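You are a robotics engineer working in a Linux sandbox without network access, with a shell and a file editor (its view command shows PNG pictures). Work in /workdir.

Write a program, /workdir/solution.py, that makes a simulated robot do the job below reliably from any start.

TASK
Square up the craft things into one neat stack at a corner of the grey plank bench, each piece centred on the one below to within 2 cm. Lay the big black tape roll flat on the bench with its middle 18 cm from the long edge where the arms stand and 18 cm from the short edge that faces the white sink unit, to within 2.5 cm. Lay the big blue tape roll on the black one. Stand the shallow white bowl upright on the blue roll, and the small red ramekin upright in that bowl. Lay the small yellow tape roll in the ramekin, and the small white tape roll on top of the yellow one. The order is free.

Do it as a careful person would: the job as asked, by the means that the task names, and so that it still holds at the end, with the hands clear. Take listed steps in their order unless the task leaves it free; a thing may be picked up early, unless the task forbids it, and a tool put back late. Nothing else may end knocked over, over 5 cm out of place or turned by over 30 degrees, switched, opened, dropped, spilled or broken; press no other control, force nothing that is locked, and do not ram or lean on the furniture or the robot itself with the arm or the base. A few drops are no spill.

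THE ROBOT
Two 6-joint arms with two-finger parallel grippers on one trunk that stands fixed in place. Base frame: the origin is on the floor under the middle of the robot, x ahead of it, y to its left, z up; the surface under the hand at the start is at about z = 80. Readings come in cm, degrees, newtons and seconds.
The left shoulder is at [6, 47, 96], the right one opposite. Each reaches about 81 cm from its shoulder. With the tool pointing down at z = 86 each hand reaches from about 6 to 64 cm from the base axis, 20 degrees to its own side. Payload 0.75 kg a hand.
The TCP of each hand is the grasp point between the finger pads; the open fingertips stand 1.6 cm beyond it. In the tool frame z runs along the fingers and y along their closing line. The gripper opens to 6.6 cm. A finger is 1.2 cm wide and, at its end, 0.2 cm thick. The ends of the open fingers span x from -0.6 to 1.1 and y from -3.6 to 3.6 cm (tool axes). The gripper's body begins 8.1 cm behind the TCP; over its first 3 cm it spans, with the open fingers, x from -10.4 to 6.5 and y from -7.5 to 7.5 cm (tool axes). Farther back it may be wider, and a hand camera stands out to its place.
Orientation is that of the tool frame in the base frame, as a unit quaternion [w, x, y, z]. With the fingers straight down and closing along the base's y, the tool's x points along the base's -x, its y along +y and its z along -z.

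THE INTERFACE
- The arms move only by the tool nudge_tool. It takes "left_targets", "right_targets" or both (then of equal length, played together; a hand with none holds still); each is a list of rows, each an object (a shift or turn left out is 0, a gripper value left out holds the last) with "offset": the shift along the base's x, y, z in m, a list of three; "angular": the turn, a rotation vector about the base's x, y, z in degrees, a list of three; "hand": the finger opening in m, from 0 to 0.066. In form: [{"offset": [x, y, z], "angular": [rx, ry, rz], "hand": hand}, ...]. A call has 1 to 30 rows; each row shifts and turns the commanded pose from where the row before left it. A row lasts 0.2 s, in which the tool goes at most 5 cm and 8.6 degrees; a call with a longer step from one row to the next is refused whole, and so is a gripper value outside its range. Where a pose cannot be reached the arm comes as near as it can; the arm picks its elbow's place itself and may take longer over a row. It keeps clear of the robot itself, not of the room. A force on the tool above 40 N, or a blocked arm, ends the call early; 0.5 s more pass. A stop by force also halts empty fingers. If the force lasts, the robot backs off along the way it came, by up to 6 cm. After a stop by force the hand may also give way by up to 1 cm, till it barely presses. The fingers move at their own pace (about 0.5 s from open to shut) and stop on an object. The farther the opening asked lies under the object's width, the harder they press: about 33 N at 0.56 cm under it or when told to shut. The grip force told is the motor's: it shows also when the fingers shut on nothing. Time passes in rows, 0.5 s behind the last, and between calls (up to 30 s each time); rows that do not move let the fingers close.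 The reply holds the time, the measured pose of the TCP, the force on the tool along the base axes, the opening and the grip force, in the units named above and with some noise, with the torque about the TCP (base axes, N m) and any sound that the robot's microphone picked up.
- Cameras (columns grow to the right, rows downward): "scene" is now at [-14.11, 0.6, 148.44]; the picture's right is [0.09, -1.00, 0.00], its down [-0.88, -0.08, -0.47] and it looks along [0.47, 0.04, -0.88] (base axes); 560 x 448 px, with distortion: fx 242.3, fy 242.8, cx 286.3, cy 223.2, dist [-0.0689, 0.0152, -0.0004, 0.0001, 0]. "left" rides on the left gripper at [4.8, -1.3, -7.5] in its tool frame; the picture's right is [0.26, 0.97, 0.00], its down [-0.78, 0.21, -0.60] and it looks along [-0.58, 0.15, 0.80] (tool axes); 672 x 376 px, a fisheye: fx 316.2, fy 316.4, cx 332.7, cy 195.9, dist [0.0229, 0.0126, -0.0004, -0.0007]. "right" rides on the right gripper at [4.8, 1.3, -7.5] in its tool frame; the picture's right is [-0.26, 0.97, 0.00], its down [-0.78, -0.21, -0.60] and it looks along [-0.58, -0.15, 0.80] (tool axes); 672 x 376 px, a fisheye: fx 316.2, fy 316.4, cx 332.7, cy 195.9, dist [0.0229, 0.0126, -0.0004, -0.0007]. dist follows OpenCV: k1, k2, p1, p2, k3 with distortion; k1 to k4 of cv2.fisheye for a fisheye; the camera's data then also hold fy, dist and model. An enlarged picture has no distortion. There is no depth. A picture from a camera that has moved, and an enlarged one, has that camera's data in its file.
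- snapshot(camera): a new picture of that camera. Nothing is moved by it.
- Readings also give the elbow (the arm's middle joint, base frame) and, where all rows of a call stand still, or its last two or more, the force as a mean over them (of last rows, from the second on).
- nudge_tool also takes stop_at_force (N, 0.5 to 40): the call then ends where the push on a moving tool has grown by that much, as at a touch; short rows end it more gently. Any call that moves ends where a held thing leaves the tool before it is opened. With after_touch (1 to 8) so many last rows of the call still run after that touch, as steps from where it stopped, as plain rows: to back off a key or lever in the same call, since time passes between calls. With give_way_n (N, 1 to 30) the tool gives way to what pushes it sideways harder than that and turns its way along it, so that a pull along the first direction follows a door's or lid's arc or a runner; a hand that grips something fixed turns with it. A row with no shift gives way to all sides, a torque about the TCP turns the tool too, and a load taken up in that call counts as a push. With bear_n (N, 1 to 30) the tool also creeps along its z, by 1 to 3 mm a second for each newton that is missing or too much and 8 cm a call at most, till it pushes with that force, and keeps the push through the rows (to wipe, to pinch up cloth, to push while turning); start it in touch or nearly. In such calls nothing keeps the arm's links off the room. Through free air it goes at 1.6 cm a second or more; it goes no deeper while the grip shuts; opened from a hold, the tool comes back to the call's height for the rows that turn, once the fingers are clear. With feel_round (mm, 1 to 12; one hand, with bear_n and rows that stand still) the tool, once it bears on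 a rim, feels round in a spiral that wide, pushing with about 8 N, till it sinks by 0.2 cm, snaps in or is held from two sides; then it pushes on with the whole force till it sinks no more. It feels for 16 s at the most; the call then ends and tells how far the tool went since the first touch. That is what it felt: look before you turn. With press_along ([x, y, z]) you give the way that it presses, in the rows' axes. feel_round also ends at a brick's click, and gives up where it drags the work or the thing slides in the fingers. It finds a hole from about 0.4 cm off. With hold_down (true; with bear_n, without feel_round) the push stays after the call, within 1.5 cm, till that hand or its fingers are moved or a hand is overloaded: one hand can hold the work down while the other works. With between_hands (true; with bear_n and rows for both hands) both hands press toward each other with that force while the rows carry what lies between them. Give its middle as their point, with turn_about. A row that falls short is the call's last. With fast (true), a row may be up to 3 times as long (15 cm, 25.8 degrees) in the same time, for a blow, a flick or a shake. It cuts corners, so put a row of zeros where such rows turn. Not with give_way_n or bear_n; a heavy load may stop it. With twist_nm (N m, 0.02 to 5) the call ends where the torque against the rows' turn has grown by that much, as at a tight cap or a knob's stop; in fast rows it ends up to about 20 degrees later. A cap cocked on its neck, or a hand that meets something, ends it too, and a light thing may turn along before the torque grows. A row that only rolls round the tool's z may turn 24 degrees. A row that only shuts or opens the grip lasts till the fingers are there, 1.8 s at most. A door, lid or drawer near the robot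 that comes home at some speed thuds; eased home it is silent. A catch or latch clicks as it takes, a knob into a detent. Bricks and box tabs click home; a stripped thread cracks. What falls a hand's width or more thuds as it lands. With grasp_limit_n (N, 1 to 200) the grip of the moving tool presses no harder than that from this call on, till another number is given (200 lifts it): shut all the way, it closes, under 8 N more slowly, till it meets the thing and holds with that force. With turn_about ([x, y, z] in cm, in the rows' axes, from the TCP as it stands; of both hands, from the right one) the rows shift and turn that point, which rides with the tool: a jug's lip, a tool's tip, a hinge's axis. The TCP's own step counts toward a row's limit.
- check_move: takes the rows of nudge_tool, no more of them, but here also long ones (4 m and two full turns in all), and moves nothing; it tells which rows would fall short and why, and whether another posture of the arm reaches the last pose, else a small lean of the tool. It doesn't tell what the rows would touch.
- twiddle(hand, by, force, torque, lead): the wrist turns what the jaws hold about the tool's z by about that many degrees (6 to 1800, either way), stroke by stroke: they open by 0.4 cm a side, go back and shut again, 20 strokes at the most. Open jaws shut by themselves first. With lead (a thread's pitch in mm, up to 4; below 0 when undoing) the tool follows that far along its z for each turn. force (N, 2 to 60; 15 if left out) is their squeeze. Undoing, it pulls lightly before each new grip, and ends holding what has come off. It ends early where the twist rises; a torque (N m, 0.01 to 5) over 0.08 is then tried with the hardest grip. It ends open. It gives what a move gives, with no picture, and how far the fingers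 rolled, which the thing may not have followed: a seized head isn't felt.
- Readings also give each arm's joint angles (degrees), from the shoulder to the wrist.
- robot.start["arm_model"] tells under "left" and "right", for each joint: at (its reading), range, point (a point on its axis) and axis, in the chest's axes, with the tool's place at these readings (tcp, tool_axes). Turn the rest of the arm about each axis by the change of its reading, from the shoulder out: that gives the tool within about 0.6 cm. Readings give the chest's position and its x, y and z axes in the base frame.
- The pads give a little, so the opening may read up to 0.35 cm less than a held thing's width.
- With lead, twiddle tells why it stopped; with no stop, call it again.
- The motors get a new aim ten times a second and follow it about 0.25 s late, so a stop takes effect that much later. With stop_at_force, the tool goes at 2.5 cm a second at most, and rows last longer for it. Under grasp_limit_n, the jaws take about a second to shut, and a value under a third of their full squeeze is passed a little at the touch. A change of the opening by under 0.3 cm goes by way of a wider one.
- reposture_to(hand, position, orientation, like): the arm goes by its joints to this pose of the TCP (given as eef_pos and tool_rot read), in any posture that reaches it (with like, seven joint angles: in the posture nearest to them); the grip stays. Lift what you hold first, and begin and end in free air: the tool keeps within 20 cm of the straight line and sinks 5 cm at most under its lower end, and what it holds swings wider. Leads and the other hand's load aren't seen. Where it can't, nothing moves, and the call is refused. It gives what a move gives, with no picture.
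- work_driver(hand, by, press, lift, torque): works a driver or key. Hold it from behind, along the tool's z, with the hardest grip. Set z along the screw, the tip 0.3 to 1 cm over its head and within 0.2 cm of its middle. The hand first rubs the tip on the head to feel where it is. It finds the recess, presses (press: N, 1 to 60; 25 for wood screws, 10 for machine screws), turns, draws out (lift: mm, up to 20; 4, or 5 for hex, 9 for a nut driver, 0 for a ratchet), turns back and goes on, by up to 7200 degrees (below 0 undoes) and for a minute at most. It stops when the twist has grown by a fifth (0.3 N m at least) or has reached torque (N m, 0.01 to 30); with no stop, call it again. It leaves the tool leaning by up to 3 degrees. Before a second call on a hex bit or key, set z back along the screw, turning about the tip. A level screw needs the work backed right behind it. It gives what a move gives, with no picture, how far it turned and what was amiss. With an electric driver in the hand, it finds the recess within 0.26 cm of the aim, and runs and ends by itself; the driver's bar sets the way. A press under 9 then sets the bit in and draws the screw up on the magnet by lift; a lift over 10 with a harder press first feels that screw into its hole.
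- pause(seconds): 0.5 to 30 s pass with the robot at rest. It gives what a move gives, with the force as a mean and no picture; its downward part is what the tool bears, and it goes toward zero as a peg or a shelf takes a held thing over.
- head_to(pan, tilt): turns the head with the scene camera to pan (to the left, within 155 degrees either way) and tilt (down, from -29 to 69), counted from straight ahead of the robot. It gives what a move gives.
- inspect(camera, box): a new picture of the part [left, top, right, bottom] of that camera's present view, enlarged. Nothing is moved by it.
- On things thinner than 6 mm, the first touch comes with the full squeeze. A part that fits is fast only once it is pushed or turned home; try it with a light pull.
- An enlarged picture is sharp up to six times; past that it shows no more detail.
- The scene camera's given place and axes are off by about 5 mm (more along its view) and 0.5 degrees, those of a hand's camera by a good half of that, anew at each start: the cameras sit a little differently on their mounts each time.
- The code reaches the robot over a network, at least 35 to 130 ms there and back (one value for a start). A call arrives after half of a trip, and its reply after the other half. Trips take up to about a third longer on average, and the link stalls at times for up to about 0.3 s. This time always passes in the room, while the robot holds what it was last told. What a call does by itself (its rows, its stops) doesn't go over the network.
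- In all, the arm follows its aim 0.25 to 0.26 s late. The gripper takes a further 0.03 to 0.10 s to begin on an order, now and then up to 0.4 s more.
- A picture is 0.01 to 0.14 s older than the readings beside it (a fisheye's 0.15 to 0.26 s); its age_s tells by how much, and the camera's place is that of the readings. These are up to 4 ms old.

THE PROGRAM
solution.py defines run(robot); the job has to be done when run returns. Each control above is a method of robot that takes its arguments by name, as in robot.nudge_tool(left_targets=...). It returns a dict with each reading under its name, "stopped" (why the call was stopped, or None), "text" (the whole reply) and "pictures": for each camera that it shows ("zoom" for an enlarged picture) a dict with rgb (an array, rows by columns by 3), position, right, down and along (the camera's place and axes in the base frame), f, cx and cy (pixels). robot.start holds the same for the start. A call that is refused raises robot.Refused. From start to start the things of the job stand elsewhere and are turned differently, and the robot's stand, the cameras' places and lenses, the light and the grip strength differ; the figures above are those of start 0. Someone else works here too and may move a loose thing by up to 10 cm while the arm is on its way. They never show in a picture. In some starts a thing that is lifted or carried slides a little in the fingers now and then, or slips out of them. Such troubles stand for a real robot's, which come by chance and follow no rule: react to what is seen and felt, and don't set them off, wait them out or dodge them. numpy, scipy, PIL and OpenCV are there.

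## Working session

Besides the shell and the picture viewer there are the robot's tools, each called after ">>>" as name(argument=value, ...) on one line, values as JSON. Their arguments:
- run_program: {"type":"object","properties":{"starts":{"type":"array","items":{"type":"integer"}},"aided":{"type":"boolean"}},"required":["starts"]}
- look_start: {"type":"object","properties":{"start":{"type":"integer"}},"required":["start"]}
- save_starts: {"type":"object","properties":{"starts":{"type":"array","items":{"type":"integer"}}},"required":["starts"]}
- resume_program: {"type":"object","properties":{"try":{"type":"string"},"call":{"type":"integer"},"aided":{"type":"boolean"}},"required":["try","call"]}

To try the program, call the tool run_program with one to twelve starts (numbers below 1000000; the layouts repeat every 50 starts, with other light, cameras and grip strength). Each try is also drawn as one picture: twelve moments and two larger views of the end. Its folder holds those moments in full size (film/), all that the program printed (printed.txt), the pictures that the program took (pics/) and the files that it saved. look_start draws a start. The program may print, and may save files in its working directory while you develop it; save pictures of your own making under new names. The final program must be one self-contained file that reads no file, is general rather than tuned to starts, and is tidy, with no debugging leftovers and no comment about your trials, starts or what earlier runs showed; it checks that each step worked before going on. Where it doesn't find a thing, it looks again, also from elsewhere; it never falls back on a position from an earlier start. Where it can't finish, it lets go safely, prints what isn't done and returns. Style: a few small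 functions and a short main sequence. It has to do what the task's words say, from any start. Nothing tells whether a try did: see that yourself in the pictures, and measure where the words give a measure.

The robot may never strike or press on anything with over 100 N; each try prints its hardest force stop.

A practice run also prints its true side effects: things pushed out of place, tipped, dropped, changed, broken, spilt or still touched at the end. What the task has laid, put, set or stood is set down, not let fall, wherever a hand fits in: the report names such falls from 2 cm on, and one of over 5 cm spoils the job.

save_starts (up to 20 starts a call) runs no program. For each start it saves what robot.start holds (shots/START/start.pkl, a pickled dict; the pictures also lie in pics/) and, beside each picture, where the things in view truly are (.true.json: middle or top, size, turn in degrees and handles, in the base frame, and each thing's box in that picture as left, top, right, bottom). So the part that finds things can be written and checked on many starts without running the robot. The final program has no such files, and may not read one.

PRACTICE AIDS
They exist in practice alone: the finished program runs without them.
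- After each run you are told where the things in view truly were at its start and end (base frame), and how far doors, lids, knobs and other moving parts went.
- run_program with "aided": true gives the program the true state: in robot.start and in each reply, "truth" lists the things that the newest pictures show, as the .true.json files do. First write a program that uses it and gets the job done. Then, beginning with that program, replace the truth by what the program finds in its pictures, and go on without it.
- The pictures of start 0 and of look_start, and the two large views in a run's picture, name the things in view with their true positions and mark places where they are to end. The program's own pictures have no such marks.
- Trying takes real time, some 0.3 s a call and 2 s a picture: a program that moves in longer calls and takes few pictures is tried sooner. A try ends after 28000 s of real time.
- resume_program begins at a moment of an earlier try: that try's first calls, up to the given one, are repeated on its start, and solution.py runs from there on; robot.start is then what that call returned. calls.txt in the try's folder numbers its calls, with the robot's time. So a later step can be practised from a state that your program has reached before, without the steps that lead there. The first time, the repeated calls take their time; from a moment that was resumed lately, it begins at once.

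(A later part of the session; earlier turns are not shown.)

>>> run_program(starts=[0], aided=true)

```text
start 0: the program crashed; ended at 7 s after 11 calls; force stops 0; side effects: none; picture: runs/005_start0/film.png
truly, at the start (base frame, cm): duct tape middle [33.2, 4.2, 82.4], turned 131.0 degrees; bench top top [62.5, 52.0, 80.0], turned -90.0 degrees; masking tape middle [54.5, -22.4, 81.2], turned -2.0 degrees; shallow bowl middle [53.2, 24.1, 82.2], turned -1.0 degrees; ramekin middle [58.7, -5.5, 82.3], turned -38.0 degrees; dish top [53.2, 24.1, 80.5], turned -1.0 degrees; insulating tape middle [32.9, 25.5, 80.9], turned 161.0 degrees; ramekin top [58.7, -5.5, 80.8], turned -38.0 degrees; insulating tape middle [33.1, -24.1, 80.9], turned -68.0 degrees
truly, at the end (base frame, cm): duct tape middle [33.2, 4.2, 82.4], turned 131.0 degrees; bench top top [62.5, 52.0, 80.0], turned -90.0 degrees; masking tape middle [54.5, -22.4, 81.2], turned -2.0 degrees; shallow bowl middle [53.2, 24.1, 82.2], turned -1.0 degrees; ramekin middle [58.7, -5.5, 82.3], turned -38.0 degrees; dish top [53.2, 24.1, 80.5], turned -1.0 degrees; insulating tape middle [32.9, 25.5, 80.9], turned 161.0 degrees; insulating tape middle [33.1, -24.1, 80.9], turned -68.0 degrees; whole plastic bottle middle [55.7, 59.9, 83.1], turned 180.0 degrees
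ray([-0.0017, -1.    ,  0.    ]), 'down': array([-0.7662,  0.0013, -0.6426]), 'along': array([ 0.6426, -0.0011, -0.7662]), 'f': 1921.6, 'cx': 386.3, 'cy': 33.0, 'age_s': 0.034}
masking tape (445, 560, 3) {'position': array([-1.2780e+01, -2.0000e-02,  1.4994e+02]), 'right': array([-0.0017, -1.    ,  0.    ]), 'down': array([-0.7662,  0.0013, -0.6426]), 'along': array([ 0.6426, -0.0011, -0.7662]), 'f': 1908.4, 'cx': -163.2, 'cy': 375.2, 'age_s': 0.031}
shallow bowl (445, 560, 3) {'position': array([-1.2780e+01, -2.0000e-02,  1.4994e+02]), 'right': array([-0.0017, -1.    ,  0.    ]), 'down': array([-0.7662,  0.0013, -0.6426]), 'along': array([ 0.6426, -0.0011, -0.7662]), 'f': 1903.7, 'cx': 774.3, 'cy': 367.2, 'age_s': 0.051}
ramekin (445, 560, 3) {'position': array([-1.2780e+01, -2.0000e-02,  1.4994e+02]), 'right': array([-0.0017, -1.    ,  0.    ]), 'down': array([-0.7662,  0.0013, -0.6426]), 'along': array([ 0.6426, -0.0011, -0.7662]), 'f': 1918.6, 'cx': 178.6, 'cy': 446.8, 'age_s': 0.025}
insulating tape (445, 560, 3) {'position': array([-1.2780e+01, -2.0000e-02,  1.4994e+02]), 'right': array([-0.0017, -1.    ,  0.    ]), 'down': array([-0.7662,  0.0013, -0.6426]), 'along': array([ 0.6426, -0.0011, -0.7662]), 'f': 1887.2, 'cx': 874.2, 'cy': 10.1, 'age_s': 0.045}
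insulating tape (445, 560, 3) {'position': array([-1.2780e+01, -2.0000e-02,  1.4994e+02]), 'right': array([-0.0017, -1.    ,  0.    ]), 'down': array([-0.7662,  0.0013, -0.6426]), 'along': array([ 0.6426, -0.0011, -0.7662]), 'f': 1894.2, 'cx': -271.8, 'cy': 9.7, 'age_s': 0.052}
whole plastic bottle (445, 560, 3) {'position': array([-1.2780e+01, -2.0000e-02,  1.4994e+02]), 'right': array([-0.0017, -1.    ,  0.    ]), 'down': array([-0.7662,  0.0013, -0.6426]), 'along': array([ 0.6426, -0.0011, -0.7662]), 'f': 1789.9, 'cx': 1417.3, 'cy': 408.1, 'age_s': 0.029}
== zoom keys ['stopped', '7.39 times; it has an f, cx and cy of its own', 'truth', 'pictures'] ['zoom']
7.39 times; it has an f, cx and cy of its own
Traceback (most recent call last):
  File "solution.py", line 38, in run
    r=robot.nudge_tool(left_targets=rows(np.array([25,10,105])-r['left_eef_pos'],still=2)); show('mid',r)
                                                               ~^^^^^^^^^^^^^^^^
KeyError: 'left_eef_pos'
```

```bash
cd /workdir/runs/005_start0 && ls -R . | head -60; cat calls.txt | cut -c1-200; head -c 7000 printed.txt
```

```text
.:
calls.txt
film
film.png
pics
printed.txt
solution.py

./film:
00_0s.png
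01_0s.png
02_5s.png
03_5s.png
04_5s.png
05_5s.png
06_6s.png
07_6s.png
08_6s.png
09_6s.png
10_7s.png
11_7s.png

./pics:
000_left.json
000_left.png
000_right.json
000_right.png
000_scene.json
000_scene.png
005_scene.json
005_scene.png
006_zoom.json
006_zoom.png
007_zoom.json
007_zoom.png
008_zoom.json
008_zoom.png
009_zoom.json
009_zoom.png
010_zoom.json
010_zoom.png
011_zoom.json
011_zoom.png
012_zoom.json
012_zoom.png
1 3.4 s nudge_tool
2 5.0 s pause
3 6.3 s head_to
4 6.4 s snapshot
5 6.5 s inspect
6 6.7 s inspect
7 6.8 s inspect
8 6.9 s inspect
9 7.1 s inspect
10 7.2 s inspect
11 7.3 s inspect
[{'name': 'duct tape', 'centre': [33.2, 4.2, 82.4], 'size': [11.5, 11.5, 4.8], 'yaw': 131.0, 'tilt': 0, 'foot_top_z': [80.0, 84.8]}, {'name': 'bench top', 'top': [62.5, 52.0, 80.0], 'size': [156.0, 80.5], 'yaw': -90.0}, {'name': 'masking tape', 'centre': [54.5, -22.4, 81.2], 'size': [11.2, 11.2, 2.5], 'yaw': -2.0, 'tilt': 0, 'foot_top_z': [80.0, 82.5]}, {'name': 'shallow bowl', 'centre': [53.2, 24.1, 82.2], 'size': [14.0, 13.8, 4.3], 'yaw': -1.0, 'tilt': 0, 'foot_top_z': [80.0, 84.3]}, {'name': 'ramekin', 'centre': [58.7, -5.5, 82.3], 'size': [9.0, 8.8, 4.6], 'yaw': -38.0, 'tilt': 0, 'foot_top_z': [80.0, 84.6]}, {'name': 'dish', 'top': [53.2, 24.1, 80.5], 'size': [7.9, 7.9], 'yaw': -1.0}, {'name': 'insulating tape', 'centre': [32.9, 25.5, 80.9], 'size': [6.2, 6.2, 1.9], 'yaw': 161.0, 'tilt': 0, 'foot_top_z': [80.0, 81.9]}, {'name': 'ramekin', 'top': [58.7, -5.5, 80.8], 'size': [5.8, 5.8], 'yaw': -38.0}, {'name': 'insulating tape', 'centre': [33.1, -24.1, 80.9], 'size': [6.2, 6.2, 1.9], 'yaw': -68.0, 'tilt': 0, 'foot_top_z': [80.0, 81.9]}]
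== park keys ['stopped', 't', 'left_eef_pos', 'left_tool_rot', 'left_force', 'left_moment', 'left_opening', 'left_finger_force', 'left_joint angles', 'left_elbow', 'right_eef_pos', 'right_tool_rot', 'right_force', 'right_moment', 'right_opening', 'right_finger_force', 'right_joint angles', 'right_elbow', "left joints allow a turn about the tool's z of", "right joints allow a turn about the tool's z of", 'chest position', 'chest axes', 'head pan, tilt', 'truth', 'pictures'] []
t: 3.4
left_eef_pos: [25.53, 44.94, 112.86]
left_tool_rot: [-0.003, 0.0, 1.0, -0.002]
left_force: [9.7, -1.6, 6.8]
left_moment: [0.07, -0.4, 0.03]
left_opening: 6.6
left_finger_force: 0.0
left_joint angles: [5.7, -28.8, 0.0, 104.0, 0.3, 105.2, 5.7]
left_elbow: [-3.14, 47.8, 125.4]
right_eef_pos: [25.22, -44.9, 112.42]
right_tool_rot: [-0.002, -0.001, 1.0, 0.002]
right_force: [10.2, 2.4, 7.1]
right_moment: [0.15, -0.4, -0.03]
right_opening: 6.61
right_finger_force: 0.1
right_joint angles: [6.0, -29.6, 0.0, 105.4, 0.2, 104.5, 5.9]
right_elbow: [-3.54, -47.98, 125.22]
left joints allow a turn about the tool's z of: [180.0, -170.0]
right joints allow a turn about the tool's z of: [170.0, -180.0]
chest position: [0.01, 0.02, 96.0]
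chest axes: [[1.0, 0.0, 0.0], [0.0, 1.0, 0.0], [0.0, 0.0, 1.0]]
head pan, tilt: [5.2, 61.8]
3.524763584136963
== pause keys ['stopped', 't', 'left_eef_pos', 'left_tool_rot', 'left_force', 'left_mean force', 'left_moment', 'left_opening', 'left_finger_force', 'left_joint angles', 'left_elbow', 'right_eef_pos', 'right_tool_rot', 'right_force', 'right_mean force', 'right_moment', 'right_opening', 'right_finger_force', 'right_joint angles', 'right_elbow', 'chest position', 'chest axes', 'head pan, tilt', 'truth', 'pictures'] []
t: 5.0
left_eef_pos: [25.47, 45.04, 112.83]
left_tool_rot: [-0.004, -0.001, 1.0, -0.002]
left_force: [9.3, -2.9, 5.4]
left_mean force: [9.07, -2.4, 5.8]
left_moment: [0.08, -0.36, 0.07]
left_opening: 6.6
left_finger_force: 0.1
left_joint angles: [5.4, -28.8, 0.0, 104.0, 0.3, 105.3, 5.6]
left_elbow: [-3.14, 47.8, 125.4]
right_eef_pos: [25.17, -44.99, 112.39]
right_tool_rot: [-0.003, 0.001, 1.0, 0.002]
right_force: [9.1, 1.8, 6.2]
right_mean force: [9.7, 2.36, 7.31]
right_moment: [0.12, -0.38, -0.06]
right_opening: 6.61
right_finger_force: 0.0
right_joint angles: [5.7, -29.7, 0.0, 105.5, 0.2, 104.5, 5.8]
right_elbow: [-3.54, -47.98, 125.22]
chest position: [0.01, 0.02, 96.0]
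chest axes: [[1.0, 0.0, 0.0], [0.0, 1.0, 0.0], [0.0, 0.0, 1.0]]
head pan, tilt: [5.2, 61.8]
== head keys ['stopped', 't', 'left_eef_pos', 'left_tool_rot', 'left_force', 'left_moment', 'left_opening', 'left_finger_force', 'left_joint angles', 'left_elbow', 'right_eef_pos', 'right_tool_rot', 'right_force', 'right_moment', 'right_opening', 'right_finger_force', 'right_joint angles', 'right_elbow', 'chest position', 'chest axes', 'head pan, tilt', 'truth', 'pictures'] []
t: 6.3
left_eef_pos: [25.45, 45.04, 112.82]
left_tool_rot: [-0.005, -0.001, 1.0, -0.003]
left_force: [7.3, -3.2, 4.4]
left_moment: [0.07, -0.38, 0.06]
left_opening: 6.6
left_finger_force: 0.2
left_joint angles: [5.4, -28.8, 0.0, 104.1, 0.3, 105.3, 5.6]
left_elbow: [-3.14, 47.8, 125.4]
right_eef_pos: [25.15, -45.0, 112.37]
right_tool_rot: [-0.003, 0.001, 1.0, 0.002]
right_force: [8.6, 2.4, 5.7]
right_moment: [0.11, -0.37, -0.05]
right_opening: 6.61
right_finger_force: 0.1
right_joint angles: [5.7, -29.7, 0.0, 105.6, 0.2, 104.6, 5.8]
right_elbow: [-3.76, -47.83, 125.17]
chest position: [0.01, 0.02, 96.0]
chest axes: [[1.0, 0.0, 0.0], [0.0, 1.0, 0.0], [0.0, 0.0, 1.0]]
head pan, tilt: [-0.1, 50.0]
== snap keys ['stopped', 'taken', 'truth', 'pictures'] ['scene']
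taken
{'position': array([-1.2780e+01, -2.0000e-02,  1.4994e+02]), 'right': array([-0.0017, -1.    ,  0.    ]), 'down': array([-0.7662,  0.0013, -0.6426]), 'along': array([ 0.6426, -0.0011, -0.7662]), 'f': 242.3, 'cx': 286.3, 'cy': 223.2, 'fy': 242.8, 'dist': array([-0.0689,  0.0152, -0.0004,  0.0001,  0.    ]), 'model': 'radial', 'age_s': 0.027}
duct tape (445, 560, 3) {'position': array([-1.2780e+01, -2.0000e-02,  1.4994e+02]), 'right': array([-0.0017, -1.    ,  0.    ]), 'down': array([-0.7662,  0.0013, -0.6426]), 'along': array([ 0.6426, -0.0011, -0.7662]), 'f': 1921.6, 'cx': 386.3, 'cy': 33.0, 'age_s': 0.034}
masking tape (445, 560, 3) {'position': array([-1.2780e+01, -2.0000e-02,  1.4994e+02]), 'right': array([-0.0017, -1.    ,  0.    ]), 'down': array([-0.7662,  0.0013, -0.6426]), 'along': array([ 0.6426, -0.0011, -0.7662]), 'f': 1908.4, 'cx': -163.2, 'cy': 375.2, 'age_s': 0.031}
shallow bowl (445, 560, 3) {'position': array([-1.2780e+01, -2.0000e-02,  1.4994e+02]), 'right': array([-0.0017, -1.    ,  0.    ]), 'down': array([-0.7662,  0.0013, -0.6426]), 'along': array([ 0.6426, -0.0011, -0.7662]), 'f': 1903.7, 'cx': 774.3, 'cy': 367.2, 'age_s': 0.051}
ramekin (445, 560, 3) {'position': array([-1.2780e+01, -2.0000e-02,  1.4994e+02]), 'right': array([-0.0017, -1.    ,  0.    ]), 'down': array([-0.7662,  0.0013, -0.6426]), 'along': array([ 0.6426, -0.0011, -0.7662]), 'f': 1918.6, 'cx': 178.6, 'cy': 446.8, 'age_s': 0.025}
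insulating tape (445, 560, 3) {'position': array([-1.2780e+01, -2.0000e-02,  1.4994e+02]), 'right': array([-0.0017, -1.    ,  0.    ]), 'down': array([-0.7662,  0.0013, -0.6426]), 'along': array([ 0.6426, -0.0011, -0.7662]), 'f': 1887.2, 'cx': 874.2, 'cy': 10.1, 'age_s': 0.045}
insulating tape (445, 560, 3) {'position': array([-1.2780e+01, -2.0000e-02,  1.4994e+02]), 'right': array([-0.0017, -1.    ,  0.    ]), 'down': array([-0.7662,  0.0013, -0.6426]), 'along': array([ 0.6426, -0.0011, -0.7662]), 'f': 1894.2, 'cx': -271.8, 'cy': 9.7, 'age_s': 0.052}
whole plastic bottle (445, 560, 3) {'position': array([-1.2780e+01, -2.0000e-02,  1.4994e+02]), 'right': array([-0.0017, -1.    ,  0.    ]), 'down': array([-0.7662,  0.0013, -0.6426]), 'along': array([ 0.6426, -0.0011, -0.7662]), 'f': 1789.9, 'cx': 1417.3, 'cy': 408.1,
```

```bash
cd /workdir && cat > mont.py <<'EOF'
import sys
from PIL import Image, ImageDraw
def mont(files,cols=3,out='/workdir/m.png',scale=1.0):
    ims=[Image.open(f).convert('RGB') for f in files]
    ims=[im.resize((int(im.width*scale),int(im.height*scale))) for im in ims]
    w=max(i.width for i in ims);h=max(i.height for i in ims)
    W=Image.new('RGB',(w*cols,h*((len(ims)+cols-1)//cols)))
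    for i,im in enumerate(ims):
        ImageDraw.Draw(im).text((2,2),files[i].split('/')[-1],fill=(0,255,0))
        W.paste(im,((i%cols)*w,(i//cols)*h))
    W.save(out)
if __name__=='__main__':
    mont(sys.argv[3:],int(sys.argv[1]),scale=float(sys.argv[2]))
EOF
python3 mont.py 3 1 runs/005_start0/pics/00[5-9]*.png runs/005_start0/pics/01[01]*.png
```

```text
(no output)
```

View /workdir/m.png

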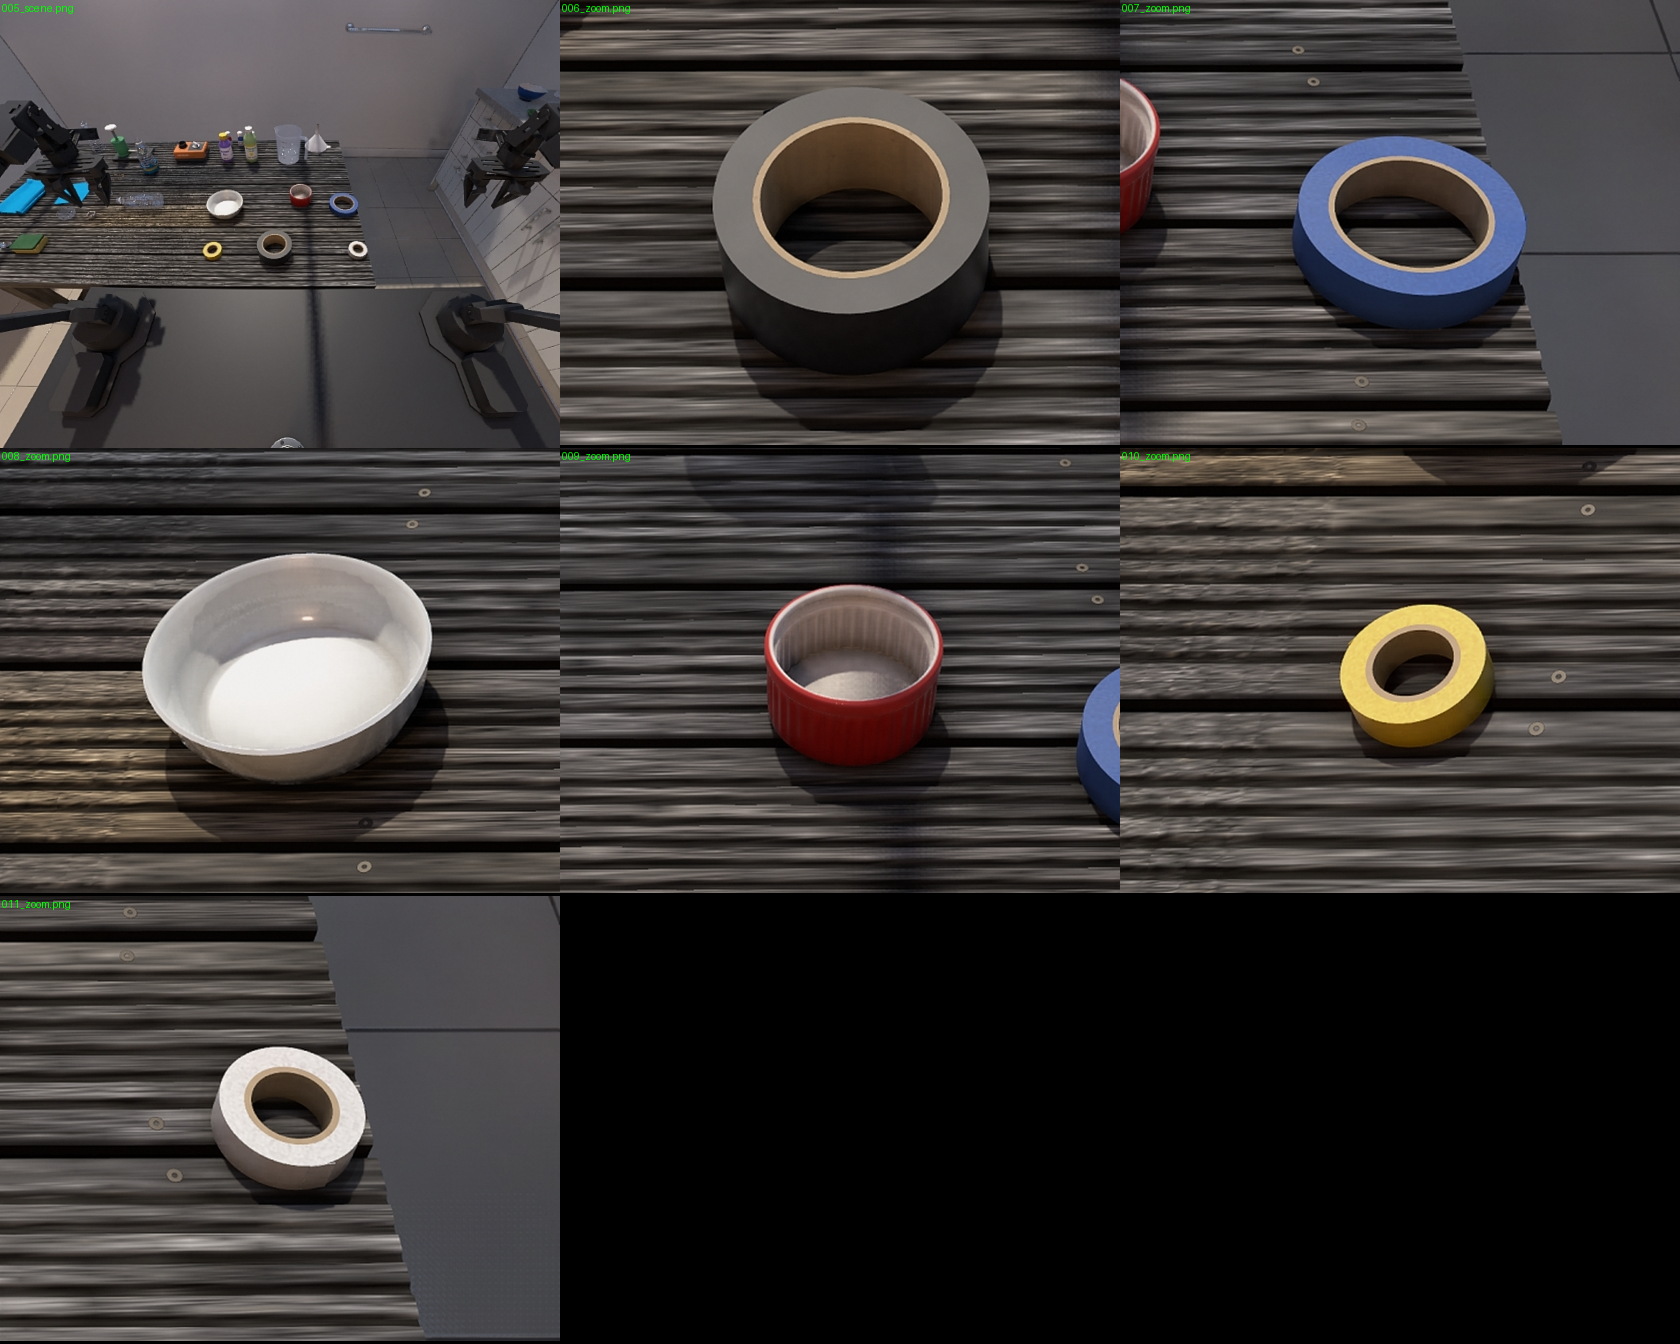

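```bash
cd /workdir && cat > solution.py <<'EOF'
import numpy as np, time, pickle
from scipy.spatial.transform import Rotation as Rot
import cv2

def proj(p, X):
    d=np.asarray(X,float)-p['position']; x,y,z=d@p['right'],d@p['down'],d@p['along']
    a,b=x/z,y/z; r2=a*a+b*b; k=p['dist']; s=1+k[0]*r2+k[1]*r2*r2
    return p['cx']+p['f']*a*s, p['cy']+p['fy']*b*s

def show(tag,r):
    print('==',tag, r['t'],r['stopped'],r['left_eef_pos'],r['left_tool_rot'],r['left_force'],r['left_opening'],r['left_finger_force'])

def rows(d,rv=(0,0,0),hand=None,n=None,still=0):
    d=np.array(d,float); rv=np.array(rv,float)
    n=n or int(max(1,np.ceil(np.linalg.norm(d)/3.5),np.ceil(np.linalg.norm(rv)/8)))
    out=[{'offset':list(d/n/100),'angular':list(rv/n)} for _ in range(n)]
    if hand is not None:
        for o in out:o['hand']=hand
    return out+[{'offset':[0,0,0]}]*still

def run(robot):
    s=robot.start
    r=robot.nudge_tool(left_targets=rows(np.array([25,10,112])-s['left_eef_pos'],n=14,still=2),right_targets=rows(np.array([25,-45,112])-s['right_eef_pos'],n=14,still=2))
    show('park',r)
    r=robot.head_to(pan=0,tilt=50)
    P=robot.snapshot(camera='scene')['pictures']['scene']
    u,v=proj(P,np.array(r['left_eef_pos'])+[0,0,2])
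    box=[int(u-50),int(v-40),int(u+50),int(v+40)]
    robot.inspect(camera='scene',box=box)
    robot.snapshot(camera='left')
    r=robot.nudge_tool(left_targets=rows([0,0,0],hand=0.0,n=2)); show('shut',r)
    robot.inspect(camera='scene',box=box)
    robot.snapshot(camera='left')
    r=robot.nudge_tool(left_targets=rows([0,0,0],rv=[0,40,0],hand=0.02,still=2)); show('tilt',r)
    robot.inspect(camera='scene',box=box)
    r=robot.nudge_tool(left_targets=rows([0,0,0],rv=[0,-40,0],still=2)); show('tilt back',r)
    r=robot.nudge_tool(left_targets=rows([0,0,0],rv=[0,0,-90],still=2)); show('yaw',r)
    robot.inspect(camera='scene',box=box)
    robot.snapshot(camera='left')
    r=robot.nudge_tool(left_targets=rows([0,0,0],rv=[0,40,0],still=2)); show('tilt',r)
    robot.inspect(camera='scene',box=box)
    r=robot.nudge_tool(left_targets=rows([0,0,0],rv=[0,-40,0],still=2)); show('tilt back',r)
    for i in range(3):
        r=robot.nudge_tool(left_targets=rows([0,0,0],n=1)); show('0',r)
    for i in range(5):
        r=robot.nudge_tool(left_targets=rows([0.2,0,0],n=1,still=1)); show('x+.2',r)
    for i in range(5):
        r=robot.nudge_tool(left_targets=rows([-0.2,0,0],n=1,still=1)); show('x-.2',r)
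    for i in range(5):
        r=robot.nudge_tool(left_targets=rows([0,0,0.2],n=1,still=1)); show('z+.2',r)
    for i in range(8):
        r=robot.nudge_tool(left_targets=rows([0,0,-0.2],n=1,still=1)); show('z-.2',r)
    r=robot.nudge_tool(left_targets=rows([0,0,-10],still=1)); show('z-10',r)
    r=robot.nudge_tool(left_targets=rows([0,0,0],n=1)); show('0',r)
    r=robot.nudge_tool(left_targets=rows([0,0,10],still=1)); show('z+10',r)
    r=robot.nudge_tool(left_targets=rows([0,0,0],n=1)); show('0',r)
    c=robot.check_move(left_targets=[{'offset':[0.5,-0.3,-0.2]}]); print(c)
    c=robot.check_move(left_targets=[{'offset':[0.1,0.0,-0.2]}]); print(c)
    z=robot.inspect(camera='left',box=[200,50,500,300]); print({k:(v if k!='rgb' else v.shape) for k,v in z['pictures']['zoom'].items()})
EOF
```

```text
(no output)
```

>>> run_program(starts=[0], aided=true)

```text
start 0: the program ran to its end; ended at 50 s after 50 calls; force stops 0; side effects: none; picture: runs/006_start0/film.png
truly, at the start (base frame, cm): duct tape middle [33.2, 4.2, 82.4], turned 131.0 degrees; bench top top [62.5, 52.0, 80.0], turned -90.0 degrees; masking tape middle [54.5, -22.4, 81.2], turned -2.0 degrees; shallow bowl middle [53.2, 24.1, 82.2], turned -1.0 degrees; ramekin middle [58.7, -5.5, 82.3], turned -38.0 degrees; dish top [53.2, 24.1, 80.5], turned -1.0 degrees; insulating tape middle [32.9, 25.5, 80.9], turned 161.0 degrees; ramekin top [58.7, -5.5, 80.8], turned -38.0 degrees; insulating tape middle [33.1, -24.1, 80.9], turned -68.0 degrees
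truly, at the end (base frame, cm): duct tape middle [33.2, 4.2, 82.4], turned 131.0 degrees; bench top top [62.5, 52.0, 80.0], turned -90.0 degrees; masking tape middle [54.5, -22.4, 81.2], turned -2.0 degrees; shallow bowl middle [53.2, 24.1, 82.2], turned -1.0 degrees; ramekin middle [58.7, -5.5, 82.3], turned -38.0 degrees; dish top [53.2, 24.1, 80.5], turned -1.0 degrees; insulating tape middle [32.9, 25.5, 80.9], turned 161.0 degrees; ramekin top [58.7, -5.5, 80.8], turned -38.0 degrees; insulating tape middle [33.1, -24.1, 80.9], turned -68.0 degrees
, 'truth': [{'name': 'duct tape', 'centre': [33.2, 4.2, 82.4], 'size': [11.5, 11.5, 4.8], 'yaw': 131.0, 'tilt': 0, 'foot_top_z': [80.0, 84.8]}, {'name': 'bench top', 'top': [62.5, 52.0, 80.0], 'size': [156.0, 80.5], 'yaw': -90.0}, {'name': 'masking tape', 'centre': [54.5, -22.4, 81.2], 'size': [11.2, 11.2, 2.5], 'yaw': -2.0, 'tilt': 0, 'foot_top_z': [80.0, 82.5]}, {'name': 'shallow bowl', 'centre': [53.2, 24.1, 82.2], 'size': [14.0, 13.8, 4.3], 'yaw': -1.0, 'tilt': 0, 'foot_top_z': [80.0, 84.3]}, {'name': 'ramekin', 'centre': [58.7, -5.5, 82.3], 'size': [9.0, 8.8, 4.6], 'yaw': -38.0, 'tilt': 0, 'foot_top_z': [80.0, 84.6]}, {'name': 'dish', 'top': [53.2, 24.1, 80.5], 'size': [7.9, 7.9], 'yaw': -1.0}, {'name': 'insulating tape', 'centre': [32.9, 25.5, 80.9], 'size': [6.2, 6.2, 1.9], 'yaw': 161.0, 'tilt': 0, 'foot_top_z': [80.0, 81.9]}, {'name': 'ramekin', 'top': [58.7, -5.5, 80.8], 'size': [5.8, 5.8], 'yaw': -38.0}, {'name': 'insulating tape', 'centre': [33.1, -24.1, 80.9], 'size': [6.2, 6.2, 1.9], 'yaw': -68.0, 'tilt': 0, 'foot_top_z': [80.0, 81.9]}], 'pictures': {}}
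{'stopped': None, 'text': 'every row is in reach', 'every row is in reach': '', 'truth': [{'name': 'duct tape', 'centre': [33.2, 4.2, 82.4], 'size': [11.5, 11.5, 4.8], 'yaw': 131.0, 'tilt': 0, 'foot_top_z': [80.0, 84.8]}, {'name': 'bench top', 'top': [62.5, 52.0, 80.0], 'size': [156.0, 80.5], 'yaw': -90.0}, {'name': 'masking tape', 'centre': [54.5, -22.4, 81.2], 'size': [11.2, 11.2, 2.5], 'yaw': -2.0, 'tilt': 0, 'foot_top_z': [80.0, 82.5]}, {'name': 'shallow bowl', 'centre': [53.2, 24.1, 82.2], 'size': [14.0, 13.8, 4.3], 'yaw': -1.0, 'tilt': 0, 'foot_top_z': [80.0, 84.3]}, {'name': 'ramekin', 'centre': [58.7, -5.5, 82.3], 'size': [9.0, 8.8, 4.6], 'yaw': -38.0, 'tilt': 0, 'foot_top_z': [80.0, 84.6]}, {'name': 'dish', 'top': [53.2, 24.1, 80.5], 'size': [7.9, 7.9], 'yaw': -1.0}, {'name': 'insulating tape', 'centre': [32.9, 25.5, 80.9], 'size': [6.2, 6.2, 1.9], 'yaw': 161.0, 'tilt': 0, 'foot_top_z': [80.0, 81.9]}, {'name': 'ramekin', 'top': [58.7, -5.5, 80.8], 'size': [5.8, 5.8], 'yaw': -38.0}, {'name': 'insulating tape', 'centre': [33.1, -24.1, 80.9], 'size': [6.2, 6.2, 1.9], 'yaw': -68.0, 'tilt': 0, 'foot_top_z': [80.0, 81.9]}], 'pictures': {}}
{'position': array([ 23.92,  15.85, 118.53]), 'right': array([ 0.9674,  0.2484, -0.0508]), 'down': array([ 0.2153, -0.6994,  0.6815]), 'along': array([ 0.1337, -0.6702, -0.73  ]), 'f': 609.4, 'cx': 290.9, 'cy': 387.7, 'age_s': 0.211, 'rgb': (672, 672, 3)}
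```

```bash
cd /workdir && cut -c1-420 runs/006_start0/printed.txt; ls runs/006_start0/pics; python3 mont.py 3 1 $(ls runs/006_start0/pics/*.png | tail -n +5)
```

```text
== park 3.8 None [25.39, 9.61, 111.21] [-0.01, 0.001, 1.0, 0.017] [1.0, 0.8, -8.5] 6.6 0.1
== shut 6.9 None [25.35, 9.65, 111.48] [-0.008, 0.002, 1.0, 0.014] [-0.3, 1.0, -7.2] 0.02 24.8
== tilt 8.8 None [24.97, 10.09, 112.52] [-0.278, 0.001, 0.96, 0.0] [-15.9, 18.0, -14.1] 2.01 0.1
== tilt back 11.2 None [25.24, 9.69, 111.49] [0.058, 0.004, 0.998, 0.011] [6.8, -13.7, 6.0] 2.01 0.0
== yaw 14.6 None [24.98, 9.96, 111.93] [0.031, 0.706, 0.706, -0.048] [-5.6, 8.6, -11.1] 2.01 0.1
== tilt 16.9 None [24.98, 10.11, 112.43] [-0.205, 0.643, 0.679, -0.289] [-15.6, 15.4, -10.9] 2.01 0.1
== tilt back 19.1 None [25.28, 9.72, 111.51] [0.027, 0.707, 0.705, -0.048] [10.7, -16.8, 11.3] 2.01 0.1
== 0 19.9 None [25.27, 9.72, 111.51] [0.027, 0.707, 0.705, -0.048] [10.0, -16.2, 9.9] 2.01 0.1
== 0 20.7 None [25.26, 9.73, 111.51] [0.027, 0.707, 0.705, -0.048] [9.3, -15.4, 9.0] 2.01 0.0
== 0 21.5 None [25.25, 9.73, 111.51] [0.027, 0.707, 0.705, -0.048] [8.6, -14.6, 8.9] 2.01 0.2
== x+.2 22.6 None [25.25, 9.74, 111.51] [0.027, 0.707, 0.705, -0.048] [5.4, -12.7, 5.0] 2.01 0.0
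== x+.2 23.6 None [25.37, 9.81, 111.53] [0.027, 0.707, 0.705, -0.048] [-0.4, -0.7, -3.3] 2.01 0.1
== x+.2 24.6 None [25.58, 9.88, 111.63] [0.029, 0.706, 0.705, -0.049] [-4.1, 5.6, -9.7] 2.01 0.1
== x+.2 25.7 None [25.76, 9.91, 111.89] [0.033, 0.706, 0.705, -0.049] [-6.1, 7.7, -10.4] 2.01 0.1
== x+.2 26.7 None [25.94, 9.99, 111.95] [0.033, 0.706, 0.705, -0.049] [-5.0, 6.8, -8.2] 2.01 0.1
== x-.2 27.8 None [25.95, 9.98, 111.97] [0.034, 0.706, 0.705, -0.049] [-0.1, 0.2, -3.0] 2.01 0.0
== x-.2 28.8 None [25.86, 9.97, 111.97] [0.033, 0.706, 0.705, -0.049] [1.8, -1.9, -0.1] 2.01 0.0
== x-.2 29.8 None [25.63, 9.9, 111.98] [0.032, 0.706, 0.705, -0.049] [3.4, -4.6, 1.3] 2.01 0.1
== x-.2 30.9 None [25.44, 9.79, 111.98] [0.032, 0.706, 0.705, -0.049] [5.2, -7.3, 4.4] 2.01 0.1
== x-.2 31.9 None [25.24, 9.78, 111.82] [0.028, 0.707, 0.705, -0.048] [7.5, -13.1, 9.3] 2.01 0.1
== z+.2 32.9 None [25.21, 9.83, 111.82] [0.027, 0.707, 0.705, -0.048] [0.1, 1.2, -5.3] 2.01 0.2
== z+.2 34.0 None [25.15, 9.93, 111.96] [0.026, 0.707, 0.705, -0.048] [-2.7, 6.5, -10.3] 2.01 0.0
== z+.2 35.0 None [25.15, 9.95, 112.27] [0.027, 0.707, 0.705, -0.048] [-2.6, 6.8, -10.3] 2.01 0.0
== z+.2 36.1 None [25.15, 9.93, 112.74] [0.03, 0.707, 0.705, -0.049] [-4.2, 9.5, -10.2] 2.01 0.1
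== z+.2 37.1 None [25.1, 9.98, 113.12] [0.031, 0.707, 0.705, -0.049] [-5.8, 10.9, -11.8] 2.01 0.2
== z-.2 38.1 None [25.09, 9.97, 113.13] [0.031, 0.707, 0.705, -0.049] [1.6, -2.6, 4.0] 2.01 0.1
== z-.2 39.2 None [25.17, 9.88, 112.83] [0.032, 0.707, 0.705, -0.049] [6.9, -10.0, 10.1] 2.01 0.1
== z-.2 40.2 None [25.17, 9.87, 112.49] [0.03, 0.706, 0.705, -0.049] [7.8, -11.0, 9.1] 2.01 0.1
== z-.2 41.2 None [25.15, 9.85, 112.28] [0.03, 0.706, 0.705, -0.049] [7.6, -11.7, 9.5] 2.01 0.1
== z-.2 42.3 None [25.18, 9.84, 111.85] [0.027, 0.707, 0.706, -0.048] [8.5, -14.3, 9.2] 2.01 0.0
== z-.2 43.4 None [25.18, 9.78, 111.67] [0.027, 0.706, 0.706, -0.048] [8.2, -13.0, 9.2] 2.01 0.0
== z-.2 44.4 None [25.17, 9.8, 111.39] [0.027, 0.706, 0.706, -0.048] [8.5, -14.9, 10.0] 2.01 0.1
== z-.2 45.4 None [25.18, 9.76, 111.15] [0.026, 0.706, 0.706, -0.048] [9.0, -15.2, 10.7] 2.01 0.0
== z-10 46.9 None [24.95, 9.99, 101.05] [0.025, 0.706, 0.706, -0.048] [6.9, -15.2, 4.1] 2.01 0.1
== 0 47.7 None [24.94, 10.0, 101.03] [0.025, 0.706, 0.706, -0.048] [7.4, -14.1, 4.2] 2.01 0.0
== z+10 49.1 None [24.94, 10.21, 111.71] [0.035, 0.708, 0.704, -0.05] [-8.3, 13.2, -11.0] 2.01 0.1
== 0 50.0 None [24.95, 10.21, 111.73] [0.035, 0.708, 0.704, -0.05] [-8.3, 13.3, -11.4] 2.01 0.1
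{'stopped': None, 'text': 'left hand would fall short: row 1 (row 1: the arm is stretched; short by 46.7 cm and 0.0 degrees; no clear posture reaches the last pose from here)', 'left hand would fall short': 'row 1 (row 1: the arm is stretched; short by 46.7 cm and 0.0 degrees; no clear posture reaches the last pose from here)', 'truth': [{'name': 'duct tape', 'centre': [33.2, 4.2, 82.4], 'size': [11.5, 11.5, 4.8], 'y
{'stopped': None, 'text': 'every row is in reach', 'every row is in reach': '', 'truth': [{'name': 'duct tape', 'centre': [33.2, 4.2, 82.4], 'size': [11.5, 11.5, 4.8], 'yaw': 131.0, 'tilt': 0, 'foot_top_z': [80.0, 84.8]}, {'name': 'bench top', 'top': [62.5, 52.0, 80.0], 'size': [156.0, 80.5], 'yaw': -90.0}, {'name': 'masking tape', 'centre': [54.5, -22.4, 81.2], 'size': [11.2, 11.2, 2.5], 'yaw': -2.0, 'tilt': 0, 'foo
{'position': array([ 23.92,  15.85, 118.53]), 'right': array([ 0.9674,  0.2484, -0.0508]), 'down': array([ 0.2153, -0.6994,  0.6815]), 'along': array([ 0.1337, -0.6702, -0.73  ]), 'f': 609.4, 'cx': 290.9, 'cy': 387.7, 'age_s': 0.211, 'rgb': (672, 672, 3)}
000_left.json
000_left.png
000_right.json
000_right.png
000_scene.json
000_scene.png
004_scene.json
004_scene.png
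005_zoom.json
005_zoom.png
006_left.json
006_left.png
008_zoom.json
008_zoom.png
009_left.json
009_left.png
011_zoom.json
011_zoom.png
015_zoom.json
015_zoom.png
016_left.json
016_left.png
019_zoom.json
019_zoom.png
059_zoom.json
059_zoom.png
```

View /workdir/m.png

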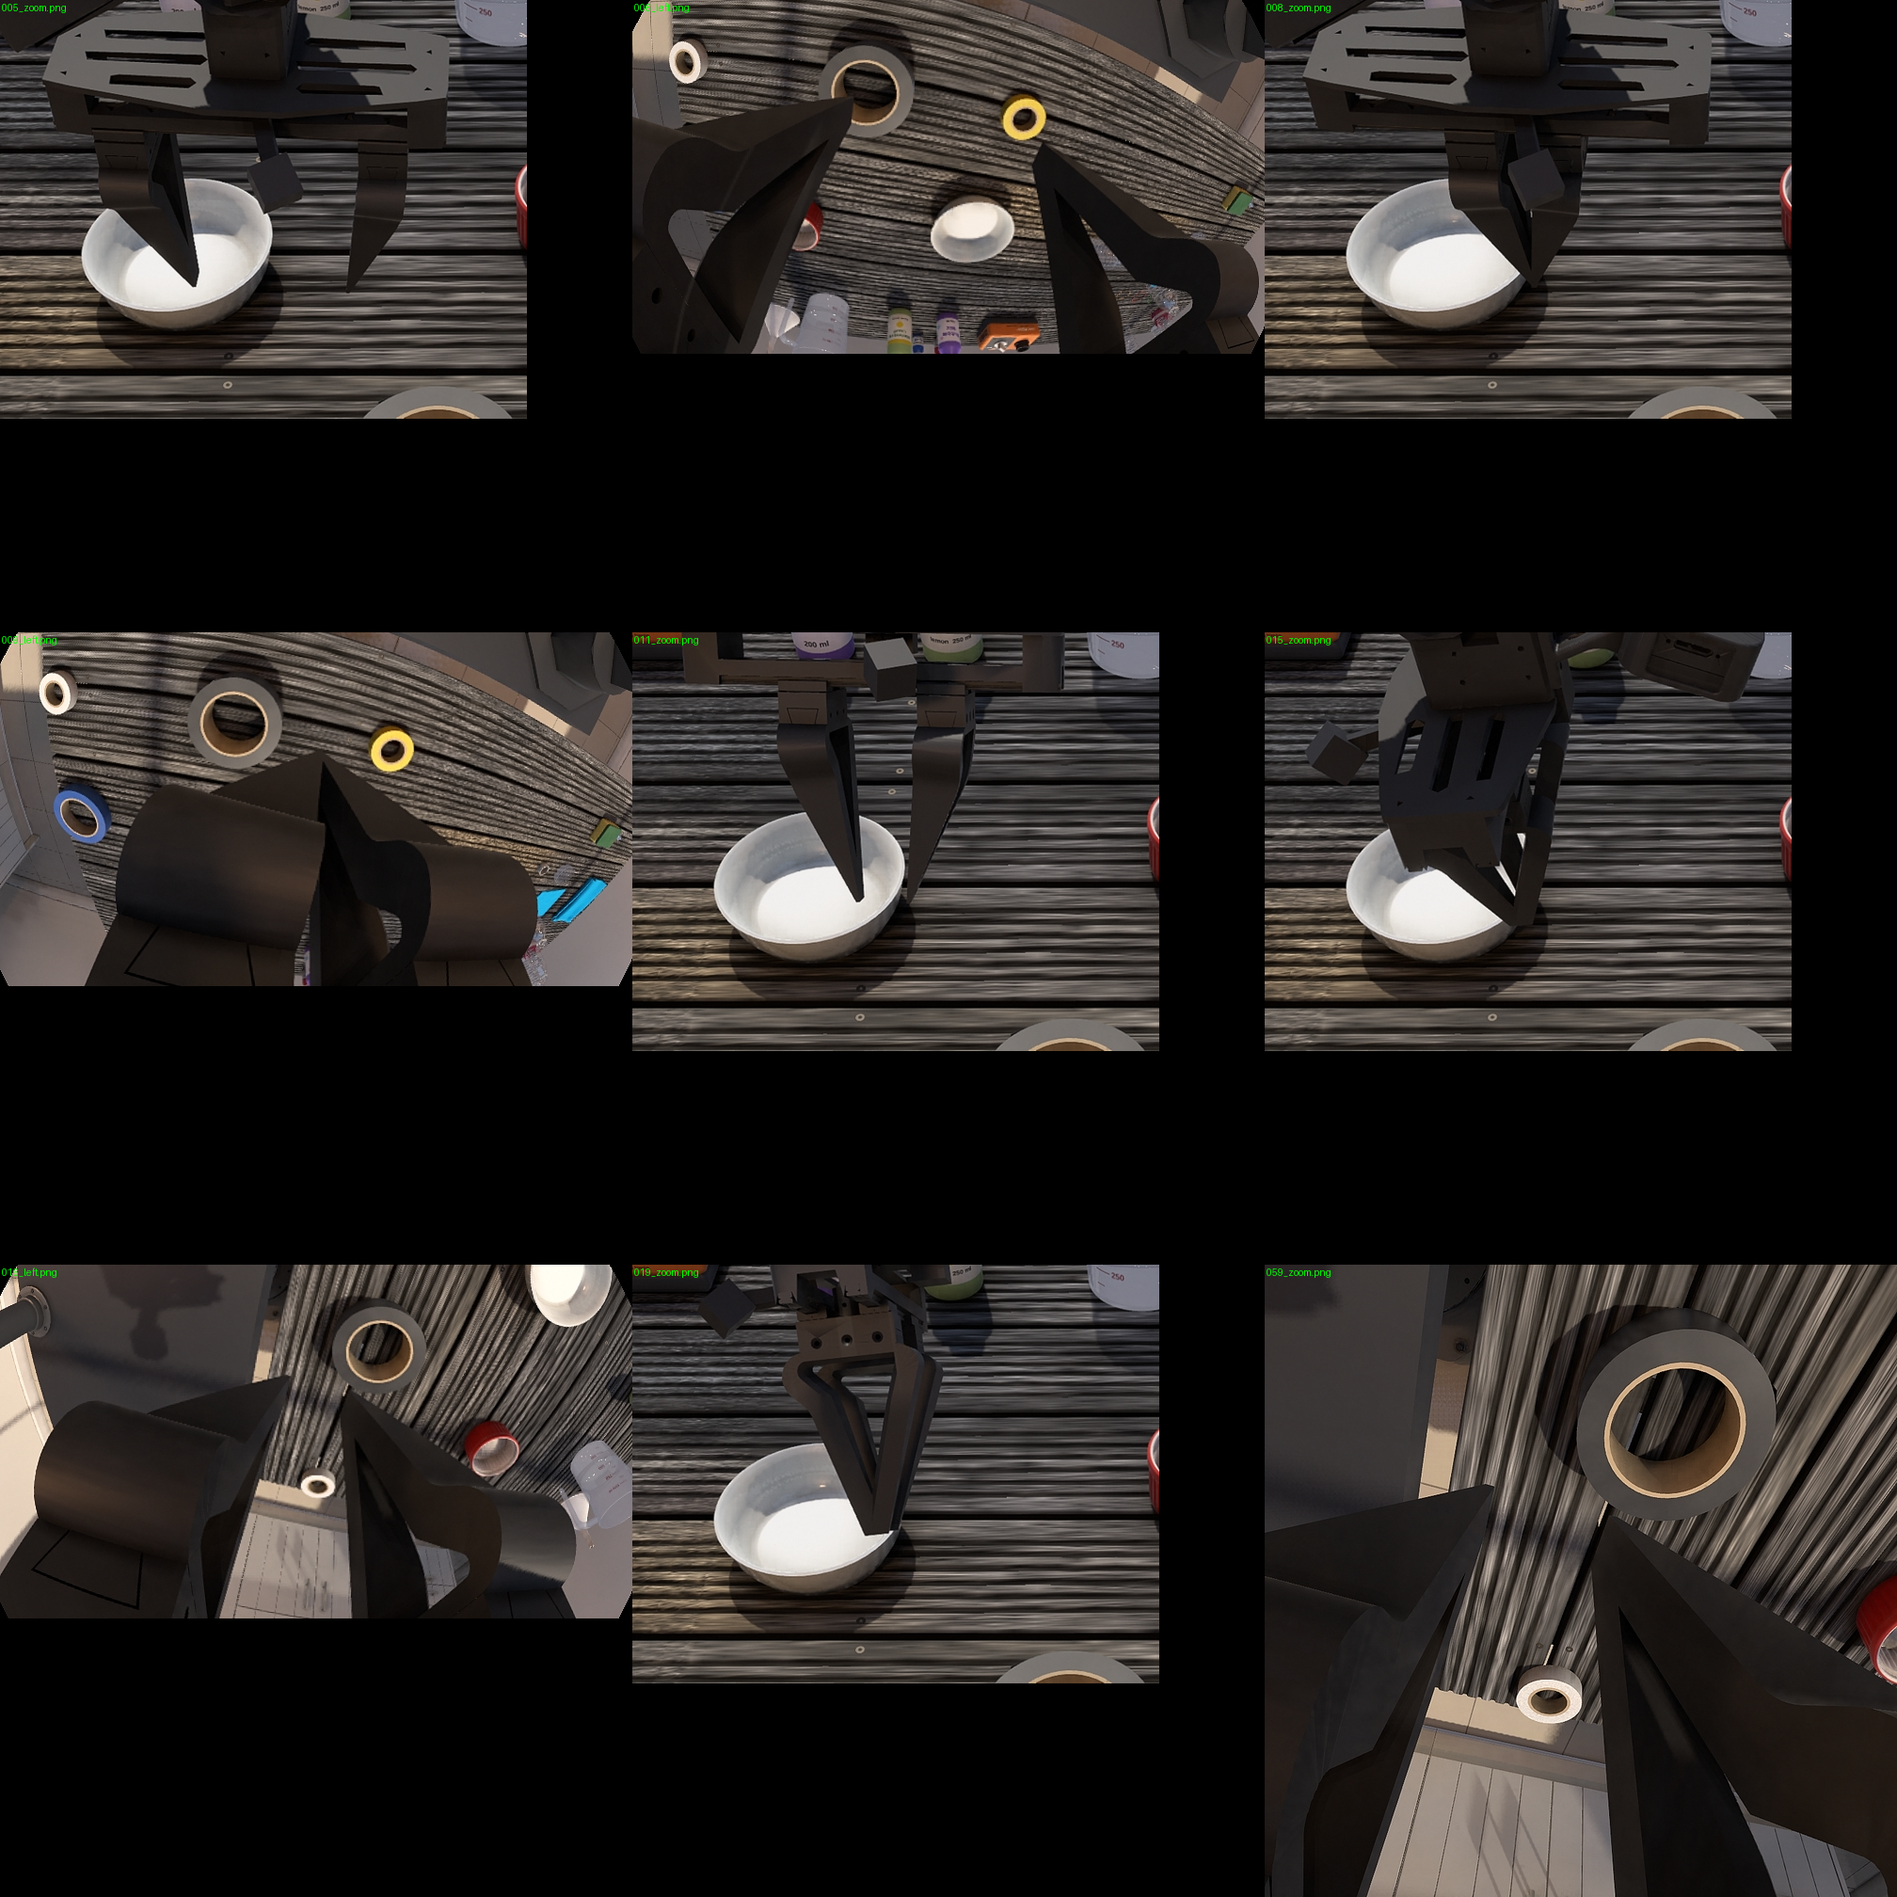

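```bash
cd /workdir && cat > geo.py <<'EOF'
import json, numpy as np, cv2
from scipy.spatial.transform import Rotation as Rot
def load(path):
    p=json.load(open(path[:-4]+'.json')); p={k:(np.array(v) if isinstance(v,list) else v) for k,v in p.items()}
    p['rgb']=cv2.imread(path)[:,:,::-1].copy(); return p
def project(p,X):
    d=np.asarray(X,float)-p['position']; x,y,z=d@p['right'],d@p['down'],d@p['along']
    if p.get('model')=='fisheye':
        r=np.hypot(x,y)+1e-9; t=np.arctan2(r,z); k=p['dist']
        s=t*(1+k[0]*t**2+k[1]*t**4+k[2]*t**6+k[3]*t**8)/r; a,b=x*s,y*s
    else:
        a,b=x/z,y/z
        if 'dist' in p:
            k=p['dist']; r2=a*a+b*b; s=1+k[0]*r2+k[1]*r2*r2; a,b=a*s+2*k[2]*a*b+k[3]*(r2+2*a*a),b*s+k[2]*(r2+2*b*b)+2*k[3]*a*b
    return np.stack([p['cx']+p['f']*a,p['cy']+p.get('fy',p['f'])*b],-1)
def qmat(q): return Rot.from_quat([q[1],q[2],q[3],q[0]]).as_matrix()
def rectify(p,O,U,V,ur,vr,res=40,gamma=0.5,grid=True):
    us=np.arange(ur[0],ur[1],1/res); vs=np.arange(vr[0],vr[1],1/res)
    X=O+us[None,:,None]*U+vs[:,None,None]*V
    uv=project(p,X).astype(np.float32)
    im=cv2.remap(p['rgb'],uv[...,0],uv[...,1],cv2.INTER_CUBIC)
    im=(255*(im/255.)**gamma).astype(np.uint8)
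    if grid:
        for u in range(int(np.ceil(ur[0])),int(ur[1])+1):
            for v in range(int(np.ceil(vr[0])),int(vr[1])+1):
                cv2.circle(im,(int((u-ur[0])*res),int((v-vr[0])*res)),2 if u and v else 3,(0,255,0) if u and v else (255,0,0),-1)
    return im
EOF
python3 -c "
from geo import *
from PIL import Image
d='runs/006_start0/pics/'
out=[]
R=qmat([-0.278, 0.001, 0.96, 0.0]); T=np.array([24.97, 10.09, 112.52])
out.append(rectify(load(d+'011_zoom.png'),T,R[:,1],R[:,2],(-7,7),(-11,3)))
R=qmat([-0.205, 0.643, 0.679, -0.289]); T=np.array([24.98, 10.11, 112.43])
out.append(rectify(load(d+'019_zoom.png'),T-R[:,1]*1.0,R[:,0],R[:,2],(-7,7),(-11,3)))
# hand camera: inner face of far finger
R=qmat([-0.01, 0.001, 1.0, 0.017]); T=np.array([25.39, 9.61, 111.21])
out.append(rectify(load(d+'006_left.png'),T+R[:,1]*3.3,R[:,0],R[:,2],(-7,7),(-11,3)))
Image.fromarray(np.hstack(out)).save('m.png')
"
```

```text
(no output)
```

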